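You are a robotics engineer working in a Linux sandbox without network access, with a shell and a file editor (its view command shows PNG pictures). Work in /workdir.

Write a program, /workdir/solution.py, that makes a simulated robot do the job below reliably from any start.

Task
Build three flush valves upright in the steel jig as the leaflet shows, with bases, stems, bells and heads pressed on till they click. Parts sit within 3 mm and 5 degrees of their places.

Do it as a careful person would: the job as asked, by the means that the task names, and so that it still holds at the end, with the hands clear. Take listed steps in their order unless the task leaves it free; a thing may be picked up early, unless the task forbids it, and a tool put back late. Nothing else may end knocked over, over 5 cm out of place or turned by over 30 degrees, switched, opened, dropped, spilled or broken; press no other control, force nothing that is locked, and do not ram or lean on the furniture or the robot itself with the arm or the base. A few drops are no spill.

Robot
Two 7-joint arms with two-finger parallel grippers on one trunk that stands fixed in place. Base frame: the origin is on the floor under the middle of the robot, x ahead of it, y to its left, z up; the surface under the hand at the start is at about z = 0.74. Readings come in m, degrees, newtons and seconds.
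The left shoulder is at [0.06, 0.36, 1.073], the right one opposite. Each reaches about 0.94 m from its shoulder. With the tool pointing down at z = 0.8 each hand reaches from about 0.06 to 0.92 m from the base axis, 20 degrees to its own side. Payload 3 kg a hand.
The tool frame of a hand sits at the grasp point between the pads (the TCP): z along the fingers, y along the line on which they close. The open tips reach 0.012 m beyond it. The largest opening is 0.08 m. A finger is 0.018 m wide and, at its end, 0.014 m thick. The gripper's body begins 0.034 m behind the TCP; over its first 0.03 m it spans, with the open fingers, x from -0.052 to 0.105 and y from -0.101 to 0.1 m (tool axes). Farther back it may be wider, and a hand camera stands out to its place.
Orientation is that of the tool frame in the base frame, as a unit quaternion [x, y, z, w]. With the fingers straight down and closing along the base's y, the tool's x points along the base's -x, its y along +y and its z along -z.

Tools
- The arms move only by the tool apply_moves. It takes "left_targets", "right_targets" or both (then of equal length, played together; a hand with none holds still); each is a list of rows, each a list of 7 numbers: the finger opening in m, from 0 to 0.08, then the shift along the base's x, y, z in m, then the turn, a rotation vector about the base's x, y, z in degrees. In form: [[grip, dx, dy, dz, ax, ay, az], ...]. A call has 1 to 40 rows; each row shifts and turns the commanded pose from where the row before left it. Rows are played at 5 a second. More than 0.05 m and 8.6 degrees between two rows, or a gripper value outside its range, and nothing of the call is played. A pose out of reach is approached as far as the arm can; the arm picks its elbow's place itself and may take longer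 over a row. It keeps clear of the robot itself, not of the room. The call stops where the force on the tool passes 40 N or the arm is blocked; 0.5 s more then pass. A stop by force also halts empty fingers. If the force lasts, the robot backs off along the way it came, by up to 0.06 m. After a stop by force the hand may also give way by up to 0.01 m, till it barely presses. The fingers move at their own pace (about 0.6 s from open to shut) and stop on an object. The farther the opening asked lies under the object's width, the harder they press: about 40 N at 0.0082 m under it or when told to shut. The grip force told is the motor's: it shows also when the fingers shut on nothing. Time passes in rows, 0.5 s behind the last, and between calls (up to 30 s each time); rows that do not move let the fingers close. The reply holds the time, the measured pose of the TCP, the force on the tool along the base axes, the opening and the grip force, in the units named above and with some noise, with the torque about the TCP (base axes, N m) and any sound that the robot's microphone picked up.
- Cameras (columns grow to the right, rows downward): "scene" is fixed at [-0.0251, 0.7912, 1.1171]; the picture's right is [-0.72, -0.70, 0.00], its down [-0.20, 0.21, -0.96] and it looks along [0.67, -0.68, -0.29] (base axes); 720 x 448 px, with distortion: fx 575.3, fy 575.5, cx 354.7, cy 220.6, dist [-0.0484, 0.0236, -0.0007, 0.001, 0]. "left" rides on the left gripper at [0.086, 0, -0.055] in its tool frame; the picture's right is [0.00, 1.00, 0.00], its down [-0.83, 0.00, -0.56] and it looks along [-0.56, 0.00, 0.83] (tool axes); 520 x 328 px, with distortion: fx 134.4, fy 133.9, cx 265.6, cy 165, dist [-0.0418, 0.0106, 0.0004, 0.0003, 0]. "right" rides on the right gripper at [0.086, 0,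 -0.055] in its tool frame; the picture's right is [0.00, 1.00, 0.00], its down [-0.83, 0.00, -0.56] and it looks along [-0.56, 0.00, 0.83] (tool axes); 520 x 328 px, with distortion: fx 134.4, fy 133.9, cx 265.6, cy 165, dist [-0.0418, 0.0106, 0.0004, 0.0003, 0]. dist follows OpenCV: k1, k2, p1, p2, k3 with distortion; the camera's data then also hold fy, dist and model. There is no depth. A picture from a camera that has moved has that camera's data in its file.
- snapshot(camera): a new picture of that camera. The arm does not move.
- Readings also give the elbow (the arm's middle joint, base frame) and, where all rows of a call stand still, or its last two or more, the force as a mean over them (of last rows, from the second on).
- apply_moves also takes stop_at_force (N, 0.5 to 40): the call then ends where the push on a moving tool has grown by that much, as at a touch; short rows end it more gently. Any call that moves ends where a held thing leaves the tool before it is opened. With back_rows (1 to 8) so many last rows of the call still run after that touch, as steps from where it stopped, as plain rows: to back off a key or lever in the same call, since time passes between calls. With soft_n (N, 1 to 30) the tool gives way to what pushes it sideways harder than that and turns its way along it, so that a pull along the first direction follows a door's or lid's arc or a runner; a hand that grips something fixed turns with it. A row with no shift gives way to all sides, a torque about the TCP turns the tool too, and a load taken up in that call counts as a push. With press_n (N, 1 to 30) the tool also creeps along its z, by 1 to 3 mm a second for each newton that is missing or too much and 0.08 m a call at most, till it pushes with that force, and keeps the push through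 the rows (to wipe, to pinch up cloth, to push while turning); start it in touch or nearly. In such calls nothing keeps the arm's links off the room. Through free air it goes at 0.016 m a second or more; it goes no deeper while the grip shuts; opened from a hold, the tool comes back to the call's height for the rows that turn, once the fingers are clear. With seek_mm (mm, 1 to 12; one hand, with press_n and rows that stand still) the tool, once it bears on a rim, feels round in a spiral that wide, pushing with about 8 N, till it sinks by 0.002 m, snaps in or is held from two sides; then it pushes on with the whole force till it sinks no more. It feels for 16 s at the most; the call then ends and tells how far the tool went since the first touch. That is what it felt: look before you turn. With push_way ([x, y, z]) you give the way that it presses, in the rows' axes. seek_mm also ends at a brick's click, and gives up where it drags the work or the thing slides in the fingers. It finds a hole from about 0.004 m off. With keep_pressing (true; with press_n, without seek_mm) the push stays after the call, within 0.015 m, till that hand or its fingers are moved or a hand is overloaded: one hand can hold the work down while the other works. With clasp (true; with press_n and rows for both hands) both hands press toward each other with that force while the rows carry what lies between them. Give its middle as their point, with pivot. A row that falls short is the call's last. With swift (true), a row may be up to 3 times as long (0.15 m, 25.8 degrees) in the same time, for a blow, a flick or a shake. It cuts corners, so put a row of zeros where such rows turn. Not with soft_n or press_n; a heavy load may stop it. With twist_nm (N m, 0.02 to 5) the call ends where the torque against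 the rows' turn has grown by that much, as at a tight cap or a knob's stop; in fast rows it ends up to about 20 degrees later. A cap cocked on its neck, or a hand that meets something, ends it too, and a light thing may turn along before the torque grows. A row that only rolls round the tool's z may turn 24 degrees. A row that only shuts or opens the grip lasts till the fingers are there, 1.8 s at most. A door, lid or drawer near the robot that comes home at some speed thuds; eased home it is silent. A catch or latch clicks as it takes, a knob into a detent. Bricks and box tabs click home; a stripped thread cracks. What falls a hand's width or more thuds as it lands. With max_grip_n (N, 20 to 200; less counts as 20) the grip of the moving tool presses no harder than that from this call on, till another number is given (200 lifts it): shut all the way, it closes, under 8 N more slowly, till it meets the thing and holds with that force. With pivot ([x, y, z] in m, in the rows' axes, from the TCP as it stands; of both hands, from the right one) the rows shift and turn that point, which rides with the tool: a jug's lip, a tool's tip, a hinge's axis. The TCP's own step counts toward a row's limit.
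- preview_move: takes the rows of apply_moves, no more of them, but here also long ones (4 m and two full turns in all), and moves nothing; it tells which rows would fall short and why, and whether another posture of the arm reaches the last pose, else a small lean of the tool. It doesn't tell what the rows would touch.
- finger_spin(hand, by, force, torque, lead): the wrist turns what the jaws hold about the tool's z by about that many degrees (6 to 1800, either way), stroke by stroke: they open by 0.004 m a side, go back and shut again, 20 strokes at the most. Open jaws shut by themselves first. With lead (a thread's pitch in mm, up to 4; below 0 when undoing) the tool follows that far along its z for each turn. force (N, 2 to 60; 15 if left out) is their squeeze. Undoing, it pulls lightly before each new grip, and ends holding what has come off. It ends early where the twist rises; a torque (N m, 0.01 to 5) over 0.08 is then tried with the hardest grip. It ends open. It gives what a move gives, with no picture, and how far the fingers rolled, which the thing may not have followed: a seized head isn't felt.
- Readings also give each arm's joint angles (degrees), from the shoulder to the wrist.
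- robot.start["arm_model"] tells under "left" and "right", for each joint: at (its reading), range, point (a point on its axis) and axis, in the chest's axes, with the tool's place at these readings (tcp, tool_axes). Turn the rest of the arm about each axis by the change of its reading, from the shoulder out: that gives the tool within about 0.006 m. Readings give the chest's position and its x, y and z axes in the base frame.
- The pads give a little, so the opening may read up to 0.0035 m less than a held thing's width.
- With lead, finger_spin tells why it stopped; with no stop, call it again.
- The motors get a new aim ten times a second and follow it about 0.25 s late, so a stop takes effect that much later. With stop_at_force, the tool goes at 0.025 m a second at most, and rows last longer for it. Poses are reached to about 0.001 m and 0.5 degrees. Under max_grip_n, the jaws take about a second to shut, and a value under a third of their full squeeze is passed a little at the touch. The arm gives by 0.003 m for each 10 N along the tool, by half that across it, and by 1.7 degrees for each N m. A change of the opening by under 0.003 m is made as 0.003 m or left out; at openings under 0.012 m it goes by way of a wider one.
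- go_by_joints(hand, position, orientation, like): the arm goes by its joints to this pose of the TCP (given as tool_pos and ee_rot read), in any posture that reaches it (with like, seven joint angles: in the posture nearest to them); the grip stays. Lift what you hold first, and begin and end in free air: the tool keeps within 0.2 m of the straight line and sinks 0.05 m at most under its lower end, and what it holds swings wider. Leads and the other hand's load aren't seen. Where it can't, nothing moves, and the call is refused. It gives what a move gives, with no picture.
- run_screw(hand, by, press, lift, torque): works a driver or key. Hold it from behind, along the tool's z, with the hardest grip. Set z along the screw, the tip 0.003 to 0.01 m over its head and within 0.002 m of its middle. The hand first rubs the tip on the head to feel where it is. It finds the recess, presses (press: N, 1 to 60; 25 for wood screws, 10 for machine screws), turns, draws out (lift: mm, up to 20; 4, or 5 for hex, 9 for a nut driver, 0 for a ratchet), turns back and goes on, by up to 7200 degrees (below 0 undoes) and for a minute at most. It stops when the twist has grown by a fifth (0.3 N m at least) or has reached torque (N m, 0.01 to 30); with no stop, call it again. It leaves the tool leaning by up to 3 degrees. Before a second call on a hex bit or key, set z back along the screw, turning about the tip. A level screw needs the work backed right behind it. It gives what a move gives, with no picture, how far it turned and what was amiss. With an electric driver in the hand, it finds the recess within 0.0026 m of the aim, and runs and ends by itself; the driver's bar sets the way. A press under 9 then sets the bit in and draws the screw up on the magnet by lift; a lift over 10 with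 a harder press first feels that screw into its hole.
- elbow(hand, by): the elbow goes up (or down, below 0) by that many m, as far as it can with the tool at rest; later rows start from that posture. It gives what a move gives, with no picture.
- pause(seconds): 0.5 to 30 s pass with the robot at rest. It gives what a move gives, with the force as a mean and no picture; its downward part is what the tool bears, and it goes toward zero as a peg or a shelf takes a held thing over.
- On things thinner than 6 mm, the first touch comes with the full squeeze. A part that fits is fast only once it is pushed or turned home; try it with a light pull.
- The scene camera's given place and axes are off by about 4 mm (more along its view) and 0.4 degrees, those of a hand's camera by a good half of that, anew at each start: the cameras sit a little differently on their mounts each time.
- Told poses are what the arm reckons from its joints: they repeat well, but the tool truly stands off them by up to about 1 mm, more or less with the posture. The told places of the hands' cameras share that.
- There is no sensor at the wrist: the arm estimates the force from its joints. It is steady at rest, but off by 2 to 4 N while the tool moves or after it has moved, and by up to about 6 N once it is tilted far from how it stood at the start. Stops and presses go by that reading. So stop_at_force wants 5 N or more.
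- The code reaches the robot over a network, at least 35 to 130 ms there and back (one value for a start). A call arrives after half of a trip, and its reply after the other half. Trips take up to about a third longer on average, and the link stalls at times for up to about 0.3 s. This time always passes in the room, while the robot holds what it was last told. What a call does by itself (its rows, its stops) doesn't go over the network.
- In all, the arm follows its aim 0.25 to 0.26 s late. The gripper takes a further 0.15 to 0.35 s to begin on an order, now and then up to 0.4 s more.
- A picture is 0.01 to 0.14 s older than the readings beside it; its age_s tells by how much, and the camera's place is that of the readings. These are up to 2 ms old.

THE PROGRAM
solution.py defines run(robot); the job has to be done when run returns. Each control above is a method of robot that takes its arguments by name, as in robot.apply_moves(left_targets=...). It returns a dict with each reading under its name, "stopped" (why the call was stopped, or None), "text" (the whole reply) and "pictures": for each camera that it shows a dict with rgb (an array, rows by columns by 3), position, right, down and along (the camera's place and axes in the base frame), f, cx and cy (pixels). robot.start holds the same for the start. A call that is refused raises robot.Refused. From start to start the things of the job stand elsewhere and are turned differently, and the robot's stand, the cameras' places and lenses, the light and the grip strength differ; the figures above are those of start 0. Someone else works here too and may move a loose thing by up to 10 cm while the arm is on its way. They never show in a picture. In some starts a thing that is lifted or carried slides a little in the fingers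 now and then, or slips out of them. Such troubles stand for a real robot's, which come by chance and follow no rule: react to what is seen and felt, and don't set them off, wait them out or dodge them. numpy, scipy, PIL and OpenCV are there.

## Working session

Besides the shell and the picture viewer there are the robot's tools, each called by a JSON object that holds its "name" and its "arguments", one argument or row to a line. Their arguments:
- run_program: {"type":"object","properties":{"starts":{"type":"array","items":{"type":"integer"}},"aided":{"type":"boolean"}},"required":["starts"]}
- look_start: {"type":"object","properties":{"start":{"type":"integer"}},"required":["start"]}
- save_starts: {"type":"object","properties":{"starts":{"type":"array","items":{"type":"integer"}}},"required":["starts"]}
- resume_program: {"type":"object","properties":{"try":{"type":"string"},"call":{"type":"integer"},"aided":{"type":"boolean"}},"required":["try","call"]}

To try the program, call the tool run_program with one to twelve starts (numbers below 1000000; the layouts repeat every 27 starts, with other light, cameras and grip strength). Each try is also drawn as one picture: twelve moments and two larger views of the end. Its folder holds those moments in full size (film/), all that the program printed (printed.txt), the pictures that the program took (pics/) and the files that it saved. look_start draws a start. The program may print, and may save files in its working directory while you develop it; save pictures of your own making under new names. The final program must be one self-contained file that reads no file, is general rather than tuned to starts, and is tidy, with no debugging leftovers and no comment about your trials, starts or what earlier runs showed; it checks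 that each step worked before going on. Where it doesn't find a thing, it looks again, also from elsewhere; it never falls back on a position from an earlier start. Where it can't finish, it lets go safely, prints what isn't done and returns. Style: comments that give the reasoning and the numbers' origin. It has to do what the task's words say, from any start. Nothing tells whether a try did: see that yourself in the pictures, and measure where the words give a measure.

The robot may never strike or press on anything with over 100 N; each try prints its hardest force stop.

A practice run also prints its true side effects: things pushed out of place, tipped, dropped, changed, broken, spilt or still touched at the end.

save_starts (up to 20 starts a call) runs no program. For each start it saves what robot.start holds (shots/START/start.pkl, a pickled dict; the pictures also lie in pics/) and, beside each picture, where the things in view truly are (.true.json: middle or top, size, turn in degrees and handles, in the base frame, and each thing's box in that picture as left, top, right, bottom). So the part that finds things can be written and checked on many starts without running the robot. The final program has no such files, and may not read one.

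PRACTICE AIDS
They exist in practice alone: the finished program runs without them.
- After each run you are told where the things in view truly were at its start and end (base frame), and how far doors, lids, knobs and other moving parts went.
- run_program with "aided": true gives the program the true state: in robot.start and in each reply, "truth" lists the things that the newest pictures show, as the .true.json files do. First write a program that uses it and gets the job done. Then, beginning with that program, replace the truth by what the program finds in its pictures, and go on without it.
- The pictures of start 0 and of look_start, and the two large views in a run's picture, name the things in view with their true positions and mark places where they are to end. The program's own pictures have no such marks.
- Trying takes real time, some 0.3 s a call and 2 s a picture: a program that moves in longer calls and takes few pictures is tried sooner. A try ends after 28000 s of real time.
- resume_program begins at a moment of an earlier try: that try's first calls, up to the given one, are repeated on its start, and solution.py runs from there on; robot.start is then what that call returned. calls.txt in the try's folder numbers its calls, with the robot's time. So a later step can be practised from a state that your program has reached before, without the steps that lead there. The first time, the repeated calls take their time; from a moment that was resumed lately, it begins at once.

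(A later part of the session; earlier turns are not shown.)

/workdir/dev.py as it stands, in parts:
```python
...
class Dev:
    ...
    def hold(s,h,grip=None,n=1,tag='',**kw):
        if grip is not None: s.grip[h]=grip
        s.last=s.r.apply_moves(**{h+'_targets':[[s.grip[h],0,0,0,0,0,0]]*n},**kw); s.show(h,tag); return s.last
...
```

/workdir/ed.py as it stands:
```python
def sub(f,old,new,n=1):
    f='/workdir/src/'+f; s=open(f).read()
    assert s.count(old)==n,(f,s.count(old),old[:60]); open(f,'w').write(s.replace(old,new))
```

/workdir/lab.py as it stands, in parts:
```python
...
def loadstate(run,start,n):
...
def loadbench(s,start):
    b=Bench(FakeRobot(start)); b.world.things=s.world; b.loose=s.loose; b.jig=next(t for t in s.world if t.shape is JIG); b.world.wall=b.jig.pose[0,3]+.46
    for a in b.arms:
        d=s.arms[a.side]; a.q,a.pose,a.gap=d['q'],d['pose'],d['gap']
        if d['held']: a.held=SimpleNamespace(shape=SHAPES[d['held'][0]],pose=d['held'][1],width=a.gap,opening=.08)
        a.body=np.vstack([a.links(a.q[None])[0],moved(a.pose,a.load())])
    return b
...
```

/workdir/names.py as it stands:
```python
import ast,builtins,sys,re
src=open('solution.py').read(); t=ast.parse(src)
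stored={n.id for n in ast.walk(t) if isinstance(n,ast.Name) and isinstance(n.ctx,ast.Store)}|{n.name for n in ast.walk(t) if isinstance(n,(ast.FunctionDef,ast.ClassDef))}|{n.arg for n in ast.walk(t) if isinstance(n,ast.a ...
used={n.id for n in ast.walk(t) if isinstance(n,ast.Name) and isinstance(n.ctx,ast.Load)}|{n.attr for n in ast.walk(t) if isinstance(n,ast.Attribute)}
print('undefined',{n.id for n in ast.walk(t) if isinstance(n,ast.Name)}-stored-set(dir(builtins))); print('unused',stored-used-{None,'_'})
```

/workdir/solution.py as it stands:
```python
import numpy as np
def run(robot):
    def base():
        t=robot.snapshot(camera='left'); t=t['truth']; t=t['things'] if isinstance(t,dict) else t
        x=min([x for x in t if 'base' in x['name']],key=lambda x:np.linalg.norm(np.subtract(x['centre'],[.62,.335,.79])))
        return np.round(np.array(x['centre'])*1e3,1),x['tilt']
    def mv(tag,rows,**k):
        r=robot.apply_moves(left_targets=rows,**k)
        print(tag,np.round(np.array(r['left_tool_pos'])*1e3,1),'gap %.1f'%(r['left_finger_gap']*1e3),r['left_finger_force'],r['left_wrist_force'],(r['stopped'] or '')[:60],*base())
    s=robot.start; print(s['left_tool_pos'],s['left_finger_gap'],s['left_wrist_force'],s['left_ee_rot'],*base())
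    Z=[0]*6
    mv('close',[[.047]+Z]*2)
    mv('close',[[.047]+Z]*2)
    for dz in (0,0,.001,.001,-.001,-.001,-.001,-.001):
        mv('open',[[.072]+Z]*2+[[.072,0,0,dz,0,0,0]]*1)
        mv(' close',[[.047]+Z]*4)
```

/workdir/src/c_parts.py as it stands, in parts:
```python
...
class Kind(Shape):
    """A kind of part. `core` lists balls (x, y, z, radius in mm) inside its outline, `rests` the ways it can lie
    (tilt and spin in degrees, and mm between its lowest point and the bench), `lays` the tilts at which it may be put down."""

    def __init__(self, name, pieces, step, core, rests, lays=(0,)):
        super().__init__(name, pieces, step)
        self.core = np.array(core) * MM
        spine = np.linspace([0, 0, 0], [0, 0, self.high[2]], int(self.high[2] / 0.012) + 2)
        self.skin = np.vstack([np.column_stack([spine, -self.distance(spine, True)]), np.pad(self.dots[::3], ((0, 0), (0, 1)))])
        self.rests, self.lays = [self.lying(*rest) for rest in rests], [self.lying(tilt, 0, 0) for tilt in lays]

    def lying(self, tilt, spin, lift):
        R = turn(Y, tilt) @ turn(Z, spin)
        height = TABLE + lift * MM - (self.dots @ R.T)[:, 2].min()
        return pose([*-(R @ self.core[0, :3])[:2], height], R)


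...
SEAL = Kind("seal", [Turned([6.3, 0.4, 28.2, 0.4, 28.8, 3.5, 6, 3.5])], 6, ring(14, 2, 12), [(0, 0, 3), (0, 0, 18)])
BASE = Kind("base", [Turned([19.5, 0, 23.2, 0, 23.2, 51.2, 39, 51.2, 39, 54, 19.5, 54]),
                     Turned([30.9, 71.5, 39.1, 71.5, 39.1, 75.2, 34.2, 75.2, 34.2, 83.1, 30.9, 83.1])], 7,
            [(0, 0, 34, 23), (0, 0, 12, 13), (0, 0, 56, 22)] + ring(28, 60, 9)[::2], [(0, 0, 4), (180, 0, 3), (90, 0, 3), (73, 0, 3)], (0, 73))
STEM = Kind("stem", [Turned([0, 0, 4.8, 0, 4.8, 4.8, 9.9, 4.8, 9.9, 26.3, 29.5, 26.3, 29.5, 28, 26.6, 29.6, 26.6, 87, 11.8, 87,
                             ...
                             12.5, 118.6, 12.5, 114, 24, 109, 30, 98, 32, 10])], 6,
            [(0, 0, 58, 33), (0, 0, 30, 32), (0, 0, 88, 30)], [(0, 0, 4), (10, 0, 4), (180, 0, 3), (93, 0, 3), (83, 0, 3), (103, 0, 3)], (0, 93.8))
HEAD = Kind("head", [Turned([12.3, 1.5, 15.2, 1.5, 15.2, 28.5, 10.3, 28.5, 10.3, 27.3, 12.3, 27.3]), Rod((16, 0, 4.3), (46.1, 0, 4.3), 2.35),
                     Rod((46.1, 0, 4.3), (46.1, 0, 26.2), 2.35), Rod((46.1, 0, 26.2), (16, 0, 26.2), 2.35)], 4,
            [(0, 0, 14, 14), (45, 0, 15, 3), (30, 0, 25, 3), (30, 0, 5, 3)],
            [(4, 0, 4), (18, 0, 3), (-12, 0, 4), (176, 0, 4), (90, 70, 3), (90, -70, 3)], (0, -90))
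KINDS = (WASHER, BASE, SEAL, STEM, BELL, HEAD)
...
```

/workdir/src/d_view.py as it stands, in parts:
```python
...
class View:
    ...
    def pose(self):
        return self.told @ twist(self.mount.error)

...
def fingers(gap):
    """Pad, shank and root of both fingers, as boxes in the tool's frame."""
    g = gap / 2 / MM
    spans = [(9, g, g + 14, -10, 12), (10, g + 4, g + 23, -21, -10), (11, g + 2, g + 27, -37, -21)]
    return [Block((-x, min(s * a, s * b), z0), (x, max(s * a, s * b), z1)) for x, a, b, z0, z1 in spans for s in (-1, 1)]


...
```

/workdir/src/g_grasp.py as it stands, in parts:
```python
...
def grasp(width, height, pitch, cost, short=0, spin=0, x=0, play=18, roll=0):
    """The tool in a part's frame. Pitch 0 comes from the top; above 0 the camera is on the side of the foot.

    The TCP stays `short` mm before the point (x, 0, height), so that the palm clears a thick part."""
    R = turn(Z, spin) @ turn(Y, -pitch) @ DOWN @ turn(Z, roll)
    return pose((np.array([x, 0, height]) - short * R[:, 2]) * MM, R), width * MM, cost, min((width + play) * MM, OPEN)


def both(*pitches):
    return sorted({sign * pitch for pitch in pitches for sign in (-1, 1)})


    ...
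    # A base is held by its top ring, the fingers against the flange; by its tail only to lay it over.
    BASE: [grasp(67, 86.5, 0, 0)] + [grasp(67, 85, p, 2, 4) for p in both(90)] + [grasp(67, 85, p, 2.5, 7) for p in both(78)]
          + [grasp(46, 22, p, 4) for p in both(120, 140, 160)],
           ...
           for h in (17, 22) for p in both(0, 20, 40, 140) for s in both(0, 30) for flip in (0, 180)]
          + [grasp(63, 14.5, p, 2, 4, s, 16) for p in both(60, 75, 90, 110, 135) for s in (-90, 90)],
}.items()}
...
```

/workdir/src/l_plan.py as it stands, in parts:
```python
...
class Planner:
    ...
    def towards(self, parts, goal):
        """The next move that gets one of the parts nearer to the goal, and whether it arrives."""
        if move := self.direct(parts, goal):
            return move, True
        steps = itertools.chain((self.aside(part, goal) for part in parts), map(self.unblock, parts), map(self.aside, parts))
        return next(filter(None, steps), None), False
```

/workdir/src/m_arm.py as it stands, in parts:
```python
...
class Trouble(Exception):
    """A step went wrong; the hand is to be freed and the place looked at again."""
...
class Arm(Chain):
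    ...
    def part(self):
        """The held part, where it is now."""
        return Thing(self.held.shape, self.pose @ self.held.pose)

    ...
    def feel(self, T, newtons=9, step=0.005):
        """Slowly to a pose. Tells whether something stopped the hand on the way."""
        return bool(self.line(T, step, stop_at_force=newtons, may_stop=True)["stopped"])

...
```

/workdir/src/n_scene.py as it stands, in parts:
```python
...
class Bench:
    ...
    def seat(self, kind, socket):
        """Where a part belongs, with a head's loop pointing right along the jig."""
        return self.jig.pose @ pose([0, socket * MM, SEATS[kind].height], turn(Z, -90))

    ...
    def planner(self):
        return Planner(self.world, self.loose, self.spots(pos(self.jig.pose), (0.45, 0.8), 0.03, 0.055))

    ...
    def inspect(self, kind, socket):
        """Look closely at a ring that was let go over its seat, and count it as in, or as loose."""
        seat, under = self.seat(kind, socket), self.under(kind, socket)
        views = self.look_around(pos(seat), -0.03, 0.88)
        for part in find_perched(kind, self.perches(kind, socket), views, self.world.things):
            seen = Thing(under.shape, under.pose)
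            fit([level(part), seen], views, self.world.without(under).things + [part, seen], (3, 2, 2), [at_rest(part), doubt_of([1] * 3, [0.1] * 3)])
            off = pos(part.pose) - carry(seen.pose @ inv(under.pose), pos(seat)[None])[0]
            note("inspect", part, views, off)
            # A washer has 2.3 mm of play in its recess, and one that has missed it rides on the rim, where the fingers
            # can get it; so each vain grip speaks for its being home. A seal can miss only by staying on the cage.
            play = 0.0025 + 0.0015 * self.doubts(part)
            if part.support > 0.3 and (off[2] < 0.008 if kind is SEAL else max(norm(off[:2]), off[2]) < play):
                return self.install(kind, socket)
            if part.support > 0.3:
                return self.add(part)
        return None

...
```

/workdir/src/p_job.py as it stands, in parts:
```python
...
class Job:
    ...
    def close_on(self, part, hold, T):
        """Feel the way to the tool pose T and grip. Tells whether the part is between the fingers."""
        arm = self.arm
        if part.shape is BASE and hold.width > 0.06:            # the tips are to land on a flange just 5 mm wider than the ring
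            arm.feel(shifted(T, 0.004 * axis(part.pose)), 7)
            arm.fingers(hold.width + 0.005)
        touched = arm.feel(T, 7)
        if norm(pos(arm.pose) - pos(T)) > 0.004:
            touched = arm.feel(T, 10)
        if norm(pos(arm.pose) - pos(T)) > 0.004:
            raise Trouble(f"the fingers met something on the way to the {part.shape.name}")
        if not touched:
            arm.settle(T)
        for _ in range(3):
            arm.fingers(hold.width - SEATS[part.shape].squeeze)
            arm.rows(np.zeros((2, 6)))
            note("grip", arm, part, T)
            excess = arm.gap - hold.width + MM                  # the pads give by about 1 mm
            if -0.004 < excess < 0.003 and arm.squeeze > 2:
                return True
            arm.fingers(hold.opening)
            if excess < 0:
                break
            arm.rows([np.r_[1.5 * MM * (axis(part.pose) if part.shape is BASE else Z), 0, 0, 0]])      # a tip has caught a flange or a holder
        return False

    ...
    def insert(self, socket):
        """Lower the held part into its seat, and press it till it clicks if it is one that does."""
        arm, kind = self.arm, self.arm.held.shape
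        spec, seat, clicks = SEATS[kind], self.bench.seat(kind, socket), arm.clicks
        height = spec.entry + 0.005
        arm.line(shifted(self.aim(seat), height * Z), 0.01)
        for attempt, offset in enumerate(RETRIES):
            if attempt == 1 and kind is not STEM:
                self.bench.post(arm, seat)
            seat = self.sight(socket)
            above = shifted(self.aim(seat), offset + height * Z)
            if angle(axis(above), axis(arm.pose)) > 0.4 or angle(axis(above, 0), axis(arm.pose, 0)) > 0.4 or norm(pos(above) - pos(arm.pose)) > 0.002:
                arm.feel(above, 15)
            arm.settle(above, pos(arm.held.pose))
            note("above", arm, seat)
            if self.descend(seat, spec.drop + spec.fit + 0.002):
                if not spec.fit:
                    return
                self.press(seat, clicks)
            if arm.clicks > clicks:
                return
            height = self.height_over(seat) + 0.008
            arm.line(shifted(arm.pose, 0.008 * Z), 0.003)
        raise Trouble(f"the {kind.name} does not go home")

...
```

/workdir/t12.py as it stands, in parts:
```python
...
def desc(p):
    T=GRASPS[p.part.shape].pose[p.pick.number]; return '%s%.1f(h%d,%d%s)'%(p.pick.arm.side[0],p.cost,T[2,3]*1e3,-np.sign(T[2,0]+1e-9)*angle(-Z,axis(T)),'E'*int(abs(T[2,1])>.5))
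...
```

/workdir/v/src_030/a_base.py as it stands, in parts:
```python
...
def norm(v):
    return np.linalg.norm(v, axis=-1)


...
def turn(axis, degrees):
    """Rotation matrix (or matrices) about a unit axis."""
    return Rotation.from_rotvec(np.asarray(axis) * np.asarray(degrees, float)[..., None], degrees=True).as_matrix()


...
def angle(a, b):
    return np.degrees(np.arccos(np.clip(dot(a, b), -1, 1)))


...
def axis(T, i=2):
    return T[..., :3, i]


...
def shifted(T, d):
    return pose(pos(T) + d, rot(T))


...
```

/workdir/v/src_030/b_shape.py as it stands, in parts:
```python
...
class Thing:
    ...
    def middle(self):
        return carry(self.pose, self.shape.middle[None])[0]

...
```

{"name": "resume_program", "arguments": {
  "try": "034_start112",
  "call": 204,
  "aided": true
}}

```text
start 112: the program ran to its end; ended at 344 s after 37 calls; force stops 0; side effects: fv base1 is still touched; picture: runs/035_start112/film.png
truly, at the start (base frame, m): outlet washer middle [0.412, 0.324, 0.759], turned -87.0 degrees; disc seal middle [0.514, 0.329, 0.76], turned -87.0 degrees; outlet washer middle [0.417, 0.227, 0.759], turned -87.0 degrees; disc seal middle [0.519, 0.232, 0.76], turned -87.0 degrees; outlet washer middle [0.423, 0.13, 0.759], turned -87.0 degrees; disc seal middle [0.524, 0.135, 0.76], turned -87.0 degrees; outlet base middle [0.62, 0.335, 0.787], turned -87.0 degrees; overflow stem middle [0.631, -0.313, 0.866], turned -90.0 degrees; valve bell middle [0.362, -0.176, 0.776], turned -159.0 degrees; lifting head middle [0.37, -0.322, 0.76], turned -142.0 degrees; outlet base middle [0.625, 0.238, 0.787], turned -62.0 degrees; overflow stem middle [0.494, -0.47, 0.769], turned -134.0 degrees; valve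 bell middle [0.519, -0.41, 0.805], turned -50.0 degrees; lifting head middle [0.368, -0.407, 0.76], turned -148.0 degrees; outlet base middle [0.63, 0.141, 0.787], turned -37.0 degrees; overflow stem middle [0.834, -0.545, 0.764], turned -58.0 degrees
truly, at the end (base frame, m): outlet washer middle [0.541, 0.02, 0.801], turned -127.0 degrees; disc seal middle [0.514, 0.329, 0.76], turned -87.0 degrees; outlet washer middle [0.54, -0.09, 0.801], turned -127.0 degrees; disc seal middle [0.519, 0.232, 0.76], turned -87.0 degrees; outlet washer middle [0.54, -0.2, 0.801], turned -87.0 degrees; disc seal middle [0.524, 0.135, 0.76], turned -87.0 degrees; outlet base middle [0.62, 0.334, 0.787], turned -87.0 degrees; overflow stem middle [0.631, -0.313, 0.866], turned -90.0 degrees; valve bell middle [0.362, -0.176, 0.776], turned -159.0 degrees; lifting head middle [0.37, -0.322, 0.76], turned -142.0 degrees; outlet base middle [0.625, 0.238, 0.787], turned -62.0 degrees; overflow stem middle [0.494, -0.47, 0.769], turned -134.0 degrees; valve bell middle [0.519, -0.41, 0.805], turned -50.0 degrees; lifting head middle [0.368, -0.407, 0.76], turned -148.0 degrees; outlet base middle [0.63, 0.141, 0.787], turned -37.0 degrees; overflow stem middle [0.834, -0.545, 0.764], turned -58.0 degrees
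[0.6201, 0.3341, 0.8339] 0.0722 [-0.7, -0.4, 13.7] [0.174, 0.985, -0.002, 0.002] [620. 335. 788.] 0
close [620.4 334.1 834.4] gap 66.7 36.6 [-1.0, -0.6, 14.4]  [620. 334. 787.] 0
close [620.5 334.1 834.4] gap 66.7 37.0 [-1.5, -0.1, 14.8]  [620. 334. 787.] 0
open [620.5 334.  834.4] gap 72.5 0.0 [0.8, -0.5, 1.1]  [620. 334. 787.] 0
 close [620.5 334.  834.4] gap 66.7 36.9 [0.8, -0.6, 1.1]  [620. 334. 787.] 0
open [620.5 334.  834.4] gap 72.5 0.0 [0.7, -0.6, 1.2]  [620. 334. 787.] 0
 close [620.5 334.  834.4] gap 66.7 37.3 [0.8, -0.5, 1.2]  [620. 334. 787.] 0
open [620.8 333.9 833.9] gap 72.5 0.7 [-0.2, -0.3, 11.5]  [620. 334. 787.] 0
 close [621.  333.8 834.4] gap 66.7 36.5 [0.6, -0.9, 12.2]  [620. 334. 787.] 0
open [620.8 334.  834. ] gap 72.5 0.5 [3.6, -0.7, 8.3]  [620. 334. 788.] 0
 close [620.7 334.1 834.3] gap 66.7 36.9 [2.0, -0.2, 8.6]  [620. 335. 787.] 0
open [620.6 334.  833.9] gap 72.5 0.1 [0.6, -1.2, 8.5]  [620. 334. 787.] 0
 close [621.  334.1 834.3] gap 66.7 37.2 [2.1, -1.0, 9.3]  [620. 335. 787.] 0
open [620.8 334.  833.8] gap 72.5 0.4 [0.2, -1.1, 9.9]  [620. 335. 787.] 0
 close [621.  333.5 834.4] gap 66.3 37.2 [-1.0, -1.1, 12.1]  [620. 334. 788.] 0
open [621.2 333.5 833.8] gap 72.5 0.3 [0.5, -1.8, 12.7]  [620. 334. 787.] 0
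 close [621.3 333.7 834.4] gap 66.3 36.9 [0.0, -2.0, 12.5]  [620. 334. 787.] 0
open [621.5 333.7 833.6] gap 72.5 0.3 [0.7, -1.7, 16.4]  [620. 334. 787.] 0
 close [621.8 333.9 834.3] gap 66.3 37.9 [0.1, -2.4, 17.2]  [620. 334. 787.] 0
```

```bash
cd /workdir && cat build.py && python - <<'E'
from ed import sub
sub('p_job.py','''        if part.shape is BASE and hold.width > 0.06:            # the tips are to land on a flange just 5 mm wider than the ring
            arm.feel(shifted(T, 0.004 * axis(part.pose)), 7)
            arm.fingers(hold.width + 0.005)
''','''        if part.shape is BASE and angle(axis(T), -axis(part.pose)) < 5:
            # The ring is only 8 mm high. The tips feel for the flange below it, and stay just clear: they lengthen as they shut.
            arm.feel(shifted(T, -0.003 * axis(T)), 7)
            arm.fingers(hold.width + 0.005)
            arm.feel(shifted(T, 0.005 * axis(T)), 6, 0.002)
            T = shifted(T, np.clip(dot(pos(arm.pose) - pos(T), axis(T)) - 1.2 * MM, -1.5 * MM, 3 * MM) * axis(T))
''')
sub('g_grasp.py','grasp(67, 86.5, 0, 0)','grasp(67, 89, 0, 0)')
sub('n_scene.py','''            if part.support > 0.3 and (off[2] < 0.008 if kind is SEAL else max(norm(off[:2]), off[2]) < play):''',
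'''            if part.support > 0.3 and off[2] < 0.008 and (kind is SEAL or norm(off[:2]) < play):''')
# lays
sub('c_parts.py','''(tilt and spin in degrees, and mm between its lowest point and the bench), `lays` the tilts at which it may be put down."""''',
'''(tilt and spin in degrees, and mm between its lowest point and the bench), `lays` the ways to put it down."""''')
sub('c_parts.py','rests, lays=(0,)):','rests, lays=((0, 0),)):')
sub('c_parts.py','[self.lying(tilt, 0, 0) for tilt in lays]','[self.lying(*lay, 0) for lay in lays]')
sub('c_parts.py','(73, 0, 3)], (0, 73))','(73, 0, 3)], [(0, 0), (73, 0)])')
sub('c_parts.py','[95.7])','[(95.7, 0)])')
sub('c_parts.py','(103, 0, 3)], (0, 93.8))','(103, 0, 3)], [(0, 0), (93.8, 0)])')
sub('c_parts.py','''[(4, 0, 4), (18, 0, 3), (-12, 0, 4), (176, 0, 4), (90, 70, 3), (90, -70, 3)], (0, -90))''',
'''[(4, 0, 4), (18, 0, 3), (-12, 0, 4), (90, 74, 3), (90, -74, 3)], [(0, 0), (180, 0), (90, 74), (90, -74)])
TURNED_OVER = pose([0, 0, 0.03], turn(X, 180))                  # a head looks the same either way up''')
sub('g_grasp.py','''          + [grasp(63, 14.5, p, 2, 4, s, 16) for p in both(60, 75, 90, 110, 135) for s in (-90, 90)],''',
'''          + [grasp(62, 15, p, 2, short, s, 16) for p in both(75, 90, 110, 135) for s in both(74, 106) for short in (3.5, 6)],''')
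sub('p_job.py','''        raise Trouble(f"the {kind.name} does not go home")''','''        if kind is HEAD:
            arm.held.pose = arm.held.pose @ TURNED_OVER         # it must be upside down
        raise Trouble(f"the {kind.name} does not go home")''')
E
export OMP_NUM_THREADS=1 OPENBLAS_NUM_THREADS=1; cat > t37.py <<'E'
from lab import *
import glob
from t12 import desc
f=sorted(glob.glob('runs/034_start111/plan0*.pkl'))[-1].split('/')[-1]
for name,mod in (('flipped',lambda T:T),('upright',lambda T:T@TURNED_OVER),('side',lambda T:pose([.45,-.62,0],turn(Z,40))@HEAD.lays[2]),('side2',lambda T:pose([.45,-.1,0],turn(Z,200))@HEAD.lays[3]),('flat flipped',lambda T:pose([.5,-.35,.006],turn(Z,200))@HEAD.lays[1])):
    s=loadstate(34,111,f); b=loadbench(s,111%27); part=b.loose[0]; part.pose=mod(part.pose); t0=time.time(); print(name,end=' ')
    for _ in range(4):
        m,arr=b.planner().towards([part],b.seat(HEAD,-110))
        if not m: print('NONE',end=' '); break
        print(desc(m),'' if arr else '->%s tilt %d'%(m.place.part.middle.round(2),angle(axis(m.place.part.pose),Z)),end=' ')
        if arr: break
        part.pose=m.place.part.pose
    print('%ds'%(time.time()-t0))
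E
python t37.py
```

```text
import glob,sys
text='\n\n'.join(open(f).read() for f in sorted(glob.glob('/workdir/src/*.py')))
if 'dev' in sys.argv: text+='\n\n'+open('/workdir/devtail.py').read()
else: text=''.join(l for l in text.splitlines(True) if not l.strip().startswith('note('))
compile(text,'solution.py','exec'); open('/workdir/solution.py','w').write(text); print(len(text.splitlines()),'lines')
flipped r5.5(h10,-135) ->[ 0.48 -0.66  0.75] tilt 89 r3.0(h15,89) ->[ 0.54 -0.61  0.75] tilt 89 r2.7(h15,89) ->[ 0.47 -0.69  0.75] tilt 89 r2.9(h15,89) ->[ 0.51 -0.6   0.75] tilt 89 27s
upright r1.3(h17,-20)  0s
side r2.8(h15,89) ->[ 0.49 -0.72  0.75] tilt 89 r2.8(h15,-89) ->[ 0.51 -0.6   0.75] tilt 89 r2.8(h15,89) ->[ 0.48 -0.7   0.75] tilt 89 r2.8(h15,89) ->[ 0.51 -0.6   0.75] tilt 89 25s
side2 r4.2(h15,-89)  0s
flat flipped NONE 2s
```

```bash
cd /workdir && ls && ls runs | tail -8 && python build.py dev && python names.py; wc -l solution.py src/*.py
```

```text
__pycache__
build.py
corr0_left.npy
data.py
dev.py
devtail.py
dm.py
ed.py
errs.py
geo.py
lab.py
lt.py
lt2.py
m1.py
mont.py
names.py
ortho.py
pics
rect.py
refine.py
refine2.py
runs
shots
solution.py
src
start0
t1.py
t10.py
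t11.py
t12.py
t13.py
t14.py
t15.py
t16.py
t17.py
t2.py
t20.py
t21.py
t22.py
t23.py
t24.py
t25.py
t26.py
t27.py
t28.py
t29.py
t3.py
t30.py
t31.py
t32.py
t33.py
t34.py
t35.py
t36.py
t37.py
t38.py
t4.py
t5.py
t6.py
t7.py
t8.py
t9.py
tol.py
tr.sh
v
vis0.py
033_start131
034_start109
034_start110
034_start111
034_start112
034_start113
034_start114
035_start112
2130 lines
undefined set()
unused {'face'}
  2130 solution.py
   100 src/a_base.py
   166 src/b_shape.py
    58 src/c_parts.py
   163 src/d_view.py
    92 src/e_fit.py
   182 src/f_find.py
    97 src/g_grasp.py
    83 src/k_chain.py
   286 src/l_plan.py
   148 src/m_arm.py
   233 src/n_scene.py
   405 src/p_job.py
  4143 total
```

```bash
cd /workdir && cat src/a_base.py src/b_shape.py src/c_parts.py
```

```text
import contextlib
import copy
import functools
import itertools
import re
from collections import namedtuple
from types import SimpleNamespace

import cv2
import numpy as np
from scipy import ndimage
from scipy.linalg import block_diag
from scipy.sparse.csgraph import dijkstra
from scipy.spatial import cKDTree
from scipy.spatial.distance import cdist
from scipy.spatial.transform import Rotation

X, Y, Z = np.eye(3)
MM = 0.001
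TABLE = 0.74                                    # bench top, from the task
DOWN = np.diag([-1.0, 1.0, -1.0])               # tool axes with the fingers straight down
OPEN = 0.08                                     # largest finger opening


# ---------------------------------------------------------------- geometry

def norm(v):
    return np.linalg.norm(v, axis=-1)


def unit(v):
    return v / np.maximum(norm(v), 1e-12)[..., None]


def dot(a, b):
    return np.einsum("...i,...i->...", a, b)


def turn(axis, degrees):
    """Rotation matrix (or matrices) about a unit axis."""
    return Rotation.from_rotvec(np.asarray(axis) * np.asarray(degrees, float)[..., None], degrees=True).as_matrix()


def rotvec(R):
    return Rotation.from_matrix(R).as_rotvec()


def angle(a, b):
    return np.degrees(np.arccos(np.clip(dot(a, b), -1, 1)))


def frame(z, x=(0.8, 0.36, 0.48)):
    """Axes with the given z and with x as near to the given x as can be."""
    z = unit(np.asarray(z, float))
    y = unit(np.cross(z, x))
    return np.stack([np.cross(y, z), y, z], -1)


def pose(p, R=np.eye(3)):
    """Homogeneous pose (or poses)."""
    p, R = np.asarray(p, float), np.asarray(R, float)
    T = np.zeros(np.broadcast_shapes(p.shape[:-1], R.shape[:-2]) + (4, 4))
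    T[..., :3, :3], T[..., :3, 3], T[..., 3, 3] = R, p, 1
    return T


def pos(T):
    return T[..., :3, 3]


def rot(T):
    return T[..., :3, :3]


def axis(T, i=2):
    return T[..., :3, i]


def inv(T):
    R = np.swapaxes(rot(T), -1, -2)
    return pose(-np.einsum("...ij,...j->...i", R, pos(T)), R)


def carry(T, points):
    """Points (n, 3) moved by a pose, or by each of many poses."""
    return points @ np.swapaxes(rot(T), -1, -2) + pos(T)[..., None, :]


def shifted(T, d):
    return pose(pos(T) + d, rot(T))


def twist(d):
    """The pose (or poses) of a small shift and rotation vector."""
    return pose(d[..., :3], Rotation.from_rotvec(d[..., 3:]).as_matrix())


def about(point, motion):
    """The motion, made about a point instead of the origin."""
    return pose(point) @ motion @ pose(-point)
# ---------------------------------------------------------------- shapes

class Turned:
    """A piece turned about an upright axis. Its profile lists radius, height, ... in mm, counter-clockwise."""

    CELL, RIM = 0.5 * MM, 0.05

    def __init__(self, profile, at=(0, 0)):
        self.corners = np.reshape(profile, (-1, 2)) * MM
        self.at = np.array([*at, 0]) * MM
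        (_, foot), (radius, top) = self.corners.min(0), self.corners.max(0)
        self.low, self.high = self.at + [-radius, -radius, foot], self.at + [radius, radius, top]
        self.origin = np.array([0, foot - self.RIM])
        self.size = np.array([radius + self.RIM, top - foot + 2 * self.RIM])
        wall = np.zeros(np.round(self.size / self.CELL).astype(int)[::-1] + 1, np.uint8)
        cv2.fillPoly(wall, [np.round((self.corners - self.origin) / self.CELL).astype(np.int32)], 1)
        filled = np.maximum.accumulate(wall[:, ::-1], 1)[:, ::-1]
        self.tables = [((ndimage.distance_transform_edt(1 - m) - ndimage.distance_transform_edt(m) + m) * self.CELL)
                       .astype(np.float32) for m in (wall, filled)]

    def distance(self, p, solid):
        r, h = np.hypot(p[..., 0] - self.at[0], p[..., 1] - self.at[1]), p[..., 2] - self.origin[1]
        r0, h0 = np.minimum(r, self.size[0]), np.clip(h, 0, self.size[1])
        return self.tables[solid][(h0 / self.CELL + 0.5).astype(int), (r0 / self.CELL + 0.5).astype(int)] + np.hypot(r - r0, h - h0)

    def sides(self):
        """Start, run and outward normal of each side of the profile."""
        run = np.roll(self.corners, -1, 0) - self.corners
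        return self.corners, run, unit(run[:, ::-1] * [1, -1])

    def edges(self, step):
        """Points on the rings, each with its tangent and the two faces that meet there (normal times width)."""
        corners, run, normals = self.sides()
        normals = normals * norm(run)[:, None]
        for (r, h), n1, n2 in zip(corners, np.roll(normals, 1, 0), normals):
            if r > 0:
                for a in np.linspace(0, 2 * np.pi, max(8, int(2 * np.pi * r / step)), endpoint=False):
                    e = np.array([np.cos(a), np.sin(a), 0])
                    yield self.at + r * e + h * Z, np.cross(Z, e), n1[0] * e + n1[1] * Z, n2[0] * e + n2[1] * Z

    def flanks(self, step):
        """Circles whose outline lies wherever the line of sight grazes them: middle, axis, radius, normal of the profile."""
        for start, run, n in zip(*self.sides()):
            count = int(norm(run) / step + 0.6) * (n[0] > 0.2)
            for r, h in start + np.outer(np.arange(count) + 0.5, run) / max(count, 1):
                yield (*(self.at + h * Z), *Z, r, *n)


class Rod:
    """A round bar between two points, in mm."""

    def __init__(self, start, end, radius):
        self.start, self.run, self.radius = np.multiply(start, MM), np.subtract(end, start) * MM, radius * MM
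        self.low, self.high = np.minimum(start, end) * MM - self.radius, np.maximum(start, end) * MM + self.radius

    def distance(self, p, solid):
        along = np.clip((p - self.start) @ self.run / dot(self.run, self.run), 0, 1)
        return norm(p - self.start - along[..., None] * self.run) - self.radius

    def edges(self, step):
        return ()

    def flanks(self, step):
        for along in np.linspace(0, 1, int(norm(self.run) / step) + 3)[1:-1]:
            yield (*(self.start + along * self.run), *unit(self.run), self.radius, 1, 0)


class Block:
    """A box given by two corners in mm, leaning about its y axis if asked."""

    def __init__(self, low, high, lean=0, at=(0, 0, 0)):
        self.half = np.subtract(high, low) * MM / 2
        self.pose = pose(np.array(at) * MM, turn(Y, lean)) @ pose(np.add(high, low) * MM / 2)
        self.corners = carry(self.pose, self.half * list(itertools.product((-1, 1), repeat=3)))
        self.low, self.high = self.corners.min(0), self.corners.max(0)

    def distance(self, p, solid):
        d = np.abs((p - pos(self.pose)) @ rot(self.pose)) - self.half
        return norm(np.maximum(d, 0)) + np.minimum(d.max(-1), 0)

    def edges(self, step):
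        for i, s1, s2 in itertools.product(range(3), (-1, 1), (-1, 1)):
            t, n1, n2 = np.roll(rot(self.pose).T, -i, 0) * [[1], [s1], [s2]]
            a, b, c = np.roll(self.half, -i)
            count = int(2 * a / step + 0.3)
            for k in range(count):
                yield pos(self.pose) + t * a * ((2 * k + 1) / count - 1) + n1 * b + n2 * c, t, n1 * 2 * c, n2 * 2 * b

    def flanks(self, step):
        return ()


class Shape:
    """A rigid form made of pieces. `step` is the spacing of the points at which its edges are looked for."""

    def __init__(self, name, pieces, step):
        self.name, self.pieces = name, pieces
        self.low, self.high = np.min([p.low for p in pieces], 0), np.max([p.high for p in pieces], 0)
        self.middle, self.radius = (self.low + self.high) / 2, norm(self.high - self.low) / 2
        self.round = all(isinstance(p, Turned) and not p.at.any() for p in pieces)
        self.edges = np.array([e for p in pieces for e in p.edges(step * MM)])
        self.edges = self.edges[self.distance(self.edges[:, 0]) > -MM]
        self.flanks = np.reshape([(*f, side) for p in pieces for f in p.flanks(step * MM) for side in (-1, 1)], (-1, 10))
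        self.dots = self.outline(Y[None], 1)[0][0]          # points all over its surface

    def distance(self, p, solid=False):
        return np.min([piece.distance(p, solid) for piece in self.pieces], 0)

    def outline(self, eyes, focal, thin=1):
        """The edges seen from each eye: points, tangents, outward normals, and which of them show.

        A crease counts only where both its faces are over 2.5 pixels wide; else it blurs into the next edge."""
        point, tangent, n1, n2 = np.swapaxes(self.edges[::thin], 0, 1)
        sight = eyes[:, None] - point
        wide1, wide2 = (dot(sight, n) / dot(sight, sight) * np.reshape(focal, (-1, 1)) for n in (n1, n2))
        n1, n2 = unit(n1), unit(n2)
        faces = (wide1 * wide2 < 0) | ((np.minimum(wide1, wide2) > 2.5) & (dot(n1, n2) < 0.75))

        middle, up, r, nr, nh, side = np.split(self.flanks[::thin], [3, 6, 7, 8, 9], 1)
        height = dot(eyes[:, None] - middle, up)[..., None]
        out = eyes[:, None] - middle - height * up
        graze = (r - nh * height / nr) / np.maximum(norm(out), 1e-6)[..., None]
        e = graze * unit(out) + side * np.sqrt(np.maximum(1 - graze ** 2, 0)) * np.cross(up, unit(out))
        flank = middle + r * e, nr * up - nh * e, nr * e + nh * up
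        joined = [np.concatenate([np.broadcast_to(a, sight.shape), b], 1) for a, b in zip((point, tangent, unit(n1 + n2)), flank)]
        return *joined, np.concatenate([faces, np.abs(graze[..., 0]) < 1], 1)


class Thing:
    """A shape at a pose."""

    def __init__(self, shape, T):
        self.shape, self.pose, self.support = shape, T, 0.0

    @property
    def middle(self):
        return carry(self.pose, self.shape.middle[None])[0]

    def local(self, points):
        return (points - pos(self.pose)) @ rot(self.pose)

    def distance(self, points, reach=0.05, solid=True):
        """Distance from the thing, its hollows counted as solid; beyond `reach` just that from its bounding box."""
        p = self.local(points)
        outside = np.maximum(np.abs(p - self.shape.middle) - (self.shape.high - self.shape.middle), 0)
        d = np.sqrt(dot(outside, outside))
        near = d < reach
        d[near] = self.shape.distance(p[near], solid)
        return d

    def hides(self, points, eye):
        """Whether the thing stands between each point and the eye, found by marching along the lines of sight."""
        p = self.local(points)
        way = self.local(eye) - p
        with np.errstate(divide="ignore", invalid="ignore"):
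            a, b = (self.shape.low - p) / way, (self.shape.high - p) / way
        t, end = np.maximum(np.minimum(a, b).max(-1), 0), np.minimum(np.maximum(a, b).min(-1), 1)
        hidden, length, live = np.zeros(len(p), bool), norm(way), np.arange(len(p))
        for stride in 1.5 * MM * 1.12 ** np.arange(30):
            live = live[(t[live] < end[live]) & ~hidden[live]]
            if not len(live):
                break
            d = self.shape.distance(p[live] + t[live, None] * way[live])
            hidden[live] = d <= 0
            t[live] += np.maximum(d, stride) / length[live]
        return hidden
def tube(inner, outer, foot, top, at=(0, 0)):
    return Turned([inner, foot, outer, foot, outer, top, inner, top], at)


class Kind(Shape):
    """A kind of part. `core` lists balls (x, y, z, radius in mm) inside its outline, `rests` the ways it can lie
    (tilt and spin in degrees, and mm between its lowest point and the bench), `lays` the ways to put it down."""

    def __init__(self, name, pieces, step, core, rests, lays=((0, 0),)):
        super().__init__(name, pieces, step)
        self.core = np.array(core) * MM
        spine = np.linspace([0, 0, 0], [0, 0, self.high[2]], int(self.high[2] / 0.012) + 2)
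        self.skin = np.vstack([np.column_stack([spine, -self.distance(spine, True)]), np.pad(self.dots[::3], ((0, 0), (0, 1)))])
        self.rests, self.lays = [self.lying(*rest) for rest in rests], [self.lying(*lay, 0) for lay in lays]

    def lying(self, tilt, spin, lift):
        R = turn(Y, tilt) @ turn(Z, spin)
        height = TABLE + lift * MM - (self.dots @ R.T)[:, 2].min()
        return pose([*-(R @ self.core[0, :3])[:2], height], R)


def ring(radius, height, size):
    return [(*turn(Z, a)[:2, 0] * radius, height, size) for a in range(0, 360, 60)]


# The parts and the furniture, in mm, as measured in close pictures. A part's frame lies in its foot, z up.
WASHER = Kind("washer", [tube(24, 32.2, 0.3, 5.7)], 6, ring(28, 3, 4), [(0, 0, 3), (0, 0, 16)])
SEAL = Kind("seal", [Turned([6.3, 0.4, 28.2, 0.4, 28.8, 3.5, 6, 3.5])], 6, ring(14, 2, 12), [(0, 0, 3), (0, 0, 18)])
BASE = Kind("base", [Turned([19.5, 0, 23.2, 0, 23.2, 51.2, 39, 51.2, 39, 54, 19.5, 54]),
                     Turned([30.9, 71.5, 39.1, 71.5, 39.1, 75.2, 34.2, 75.2, 34.2, 83.1, 30.9, 83.1])], 7,
            [(0, 0, 34, 23), (0, 0, 12, 13), (0, 0, 56, 22)] + ring(28, 60, 9)[::2], [(0, 0, 4), (180, 0, 3), (90, 0, 3), (73, 0, 3)], [(0, 0), (73, 0)])
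STEM = Kind("stem", [Turned([0, 0, 4.8, 0, 4.8, 4.8, 9.9, 4.8, 9.9, 26.3, 29.5, 26.3, 29.5, 28, 26.6, 29.6, 26.6, 87, 11.8, 87,
                             11.8, 238, 9.5, 238, 9.5, 100, 0, 100])], 6,
            [(0, 0, 57, 27), (0, 0, 150, 12), (0, 0, 226, 12), (0, 0, 188, 12), (0, 0, 112, 12), (0, 0, 12, 10)],
            [(tilt, 0, 4) for tilt in range(0, 90, 4)] + [(tilt, 0, lift) for tilt in range(88, 113, 4) for lift in (1, 10)], [(95.7, 0)])
BELL = Kind("bell", [Turned([37.3, 0, 38.7, 0, 38.7, 12.6, 34.4, 14.3, 33.4, 92, 33, 102, 30.2, 109, 23, 115.1, 15, 118.6,
                             12.5, 118.6, 12.5, 114, 24, 109, 30, 98, 32, 10])], 6,
            [(0, 0, 58, 33), (0, 0, 30, 32), (0, 0, 88, 30)], [(0, 0, 4), (10, 0, 4), (180, 0, 3), (93, 0, 3), (83, 0, 3), (103, 0, 3)], [(0, 0), (93.8, 0)])
HEAD = Kind("head", [Turned([12.3, 1.5, 15.2, 1.5, 15.2, 28.5, 10.3, 28.5, 10.3, 27.3, 12.3, 27.3]), Rod((16, 0, 4.3), (46.1, 0, 4.3), 2.35),
                     Rod((46.1, 0, 4.3), (46.1, 0, 26.2), 2.35), Rod((46.1, 0, 26.2), (16, 0, 26.2), 2.35)], 4,
            [(0, 0, 14, 14), (45, 0, 15, 3), (30, 0, 25, 3), (30, 0, 5, 3)],
            [(4, 0, 4), (18, 0, 3), (-12, 0, 4), (90, 74, 3), (90, -74, 3)], [(0, 0), (180, 0), (90, 74), (90, -74)])
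TURNED_OVER = pose([0, 0, 0.03], turn(X, 180))                  # a head looks the same either way up
KINDS = (WASHER, BASE, SEAL, STEM, BELL, HEAD)

SOCKETS, ROWS = (110, 0, -110), (97, 0, -97)
JIG = Shape("jig", [Block((-54.3, -159.4, 0), (54.3, 159.4, 12))]
            + [Turned([25, 12, 36.7, 12, 36.7, 60.2, 34.4, 60.2, 34.4, 57.8, 25, 57.8], (0, y)) for y in SOCKETS], 9)
LEFT_MAT = Shape("left mat", [Block((-164.7, -140, 0), (155.3, 140, 6))] + [piece for y in ROWS for piece in (
    Turned([0, 6, 28, 6, 28, 16, 22.3, 16, 22.3, 19, 0, 19], (-102, y)), tube(7, 24, 6, 18, (0, y)), tube(24, 30.1, 6, 25, (105.5, y)))], 12)
RIGHT_MAT = Shape("right mat", [Block((-167, -140, 0), (153, 140, 6))] + [piece for y in ROWS for piece in (
    Turned([0, 6, 10.5, 6, 10.5, 14, 0, 14], (-113, y + 9)), tube(11.2, 19.4, 6, 33.3, (109, y)))], 10)
LEAFLET = Shape("leaflet", [Block((0, -210, 0), (2, 210, 302), 29.5, (0, 0, 4)), Block((0, -210, 0), (193, 210, 3))], 15)
TRAY = Shape("tray", [Block((-170, -138, 0), (170, -134, 60)), Block((-170, 134, 0), (170, 138, 60)),
                      Block((-170, -134, 0), (-166, 134, 60)), Block((166, -134, 0), (170, 134, 60))], 15)
CLOTH = Shape("cloth", [Turned([0, 0, 115, 0, 115, 95, 75, 170, 0, 170], (-15, -15))], 50)     # heaped in the tray
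BODY = Shape("robot", [Turned([0, 0, 150, 0, 150, 800, 0, 800])]
             + [Turned([0, 0, 80, 0, 80, 400, 0, 400], (60, y)) for y in (-360, 360)], 50)    # trunk and shoulders, from the bench up
```

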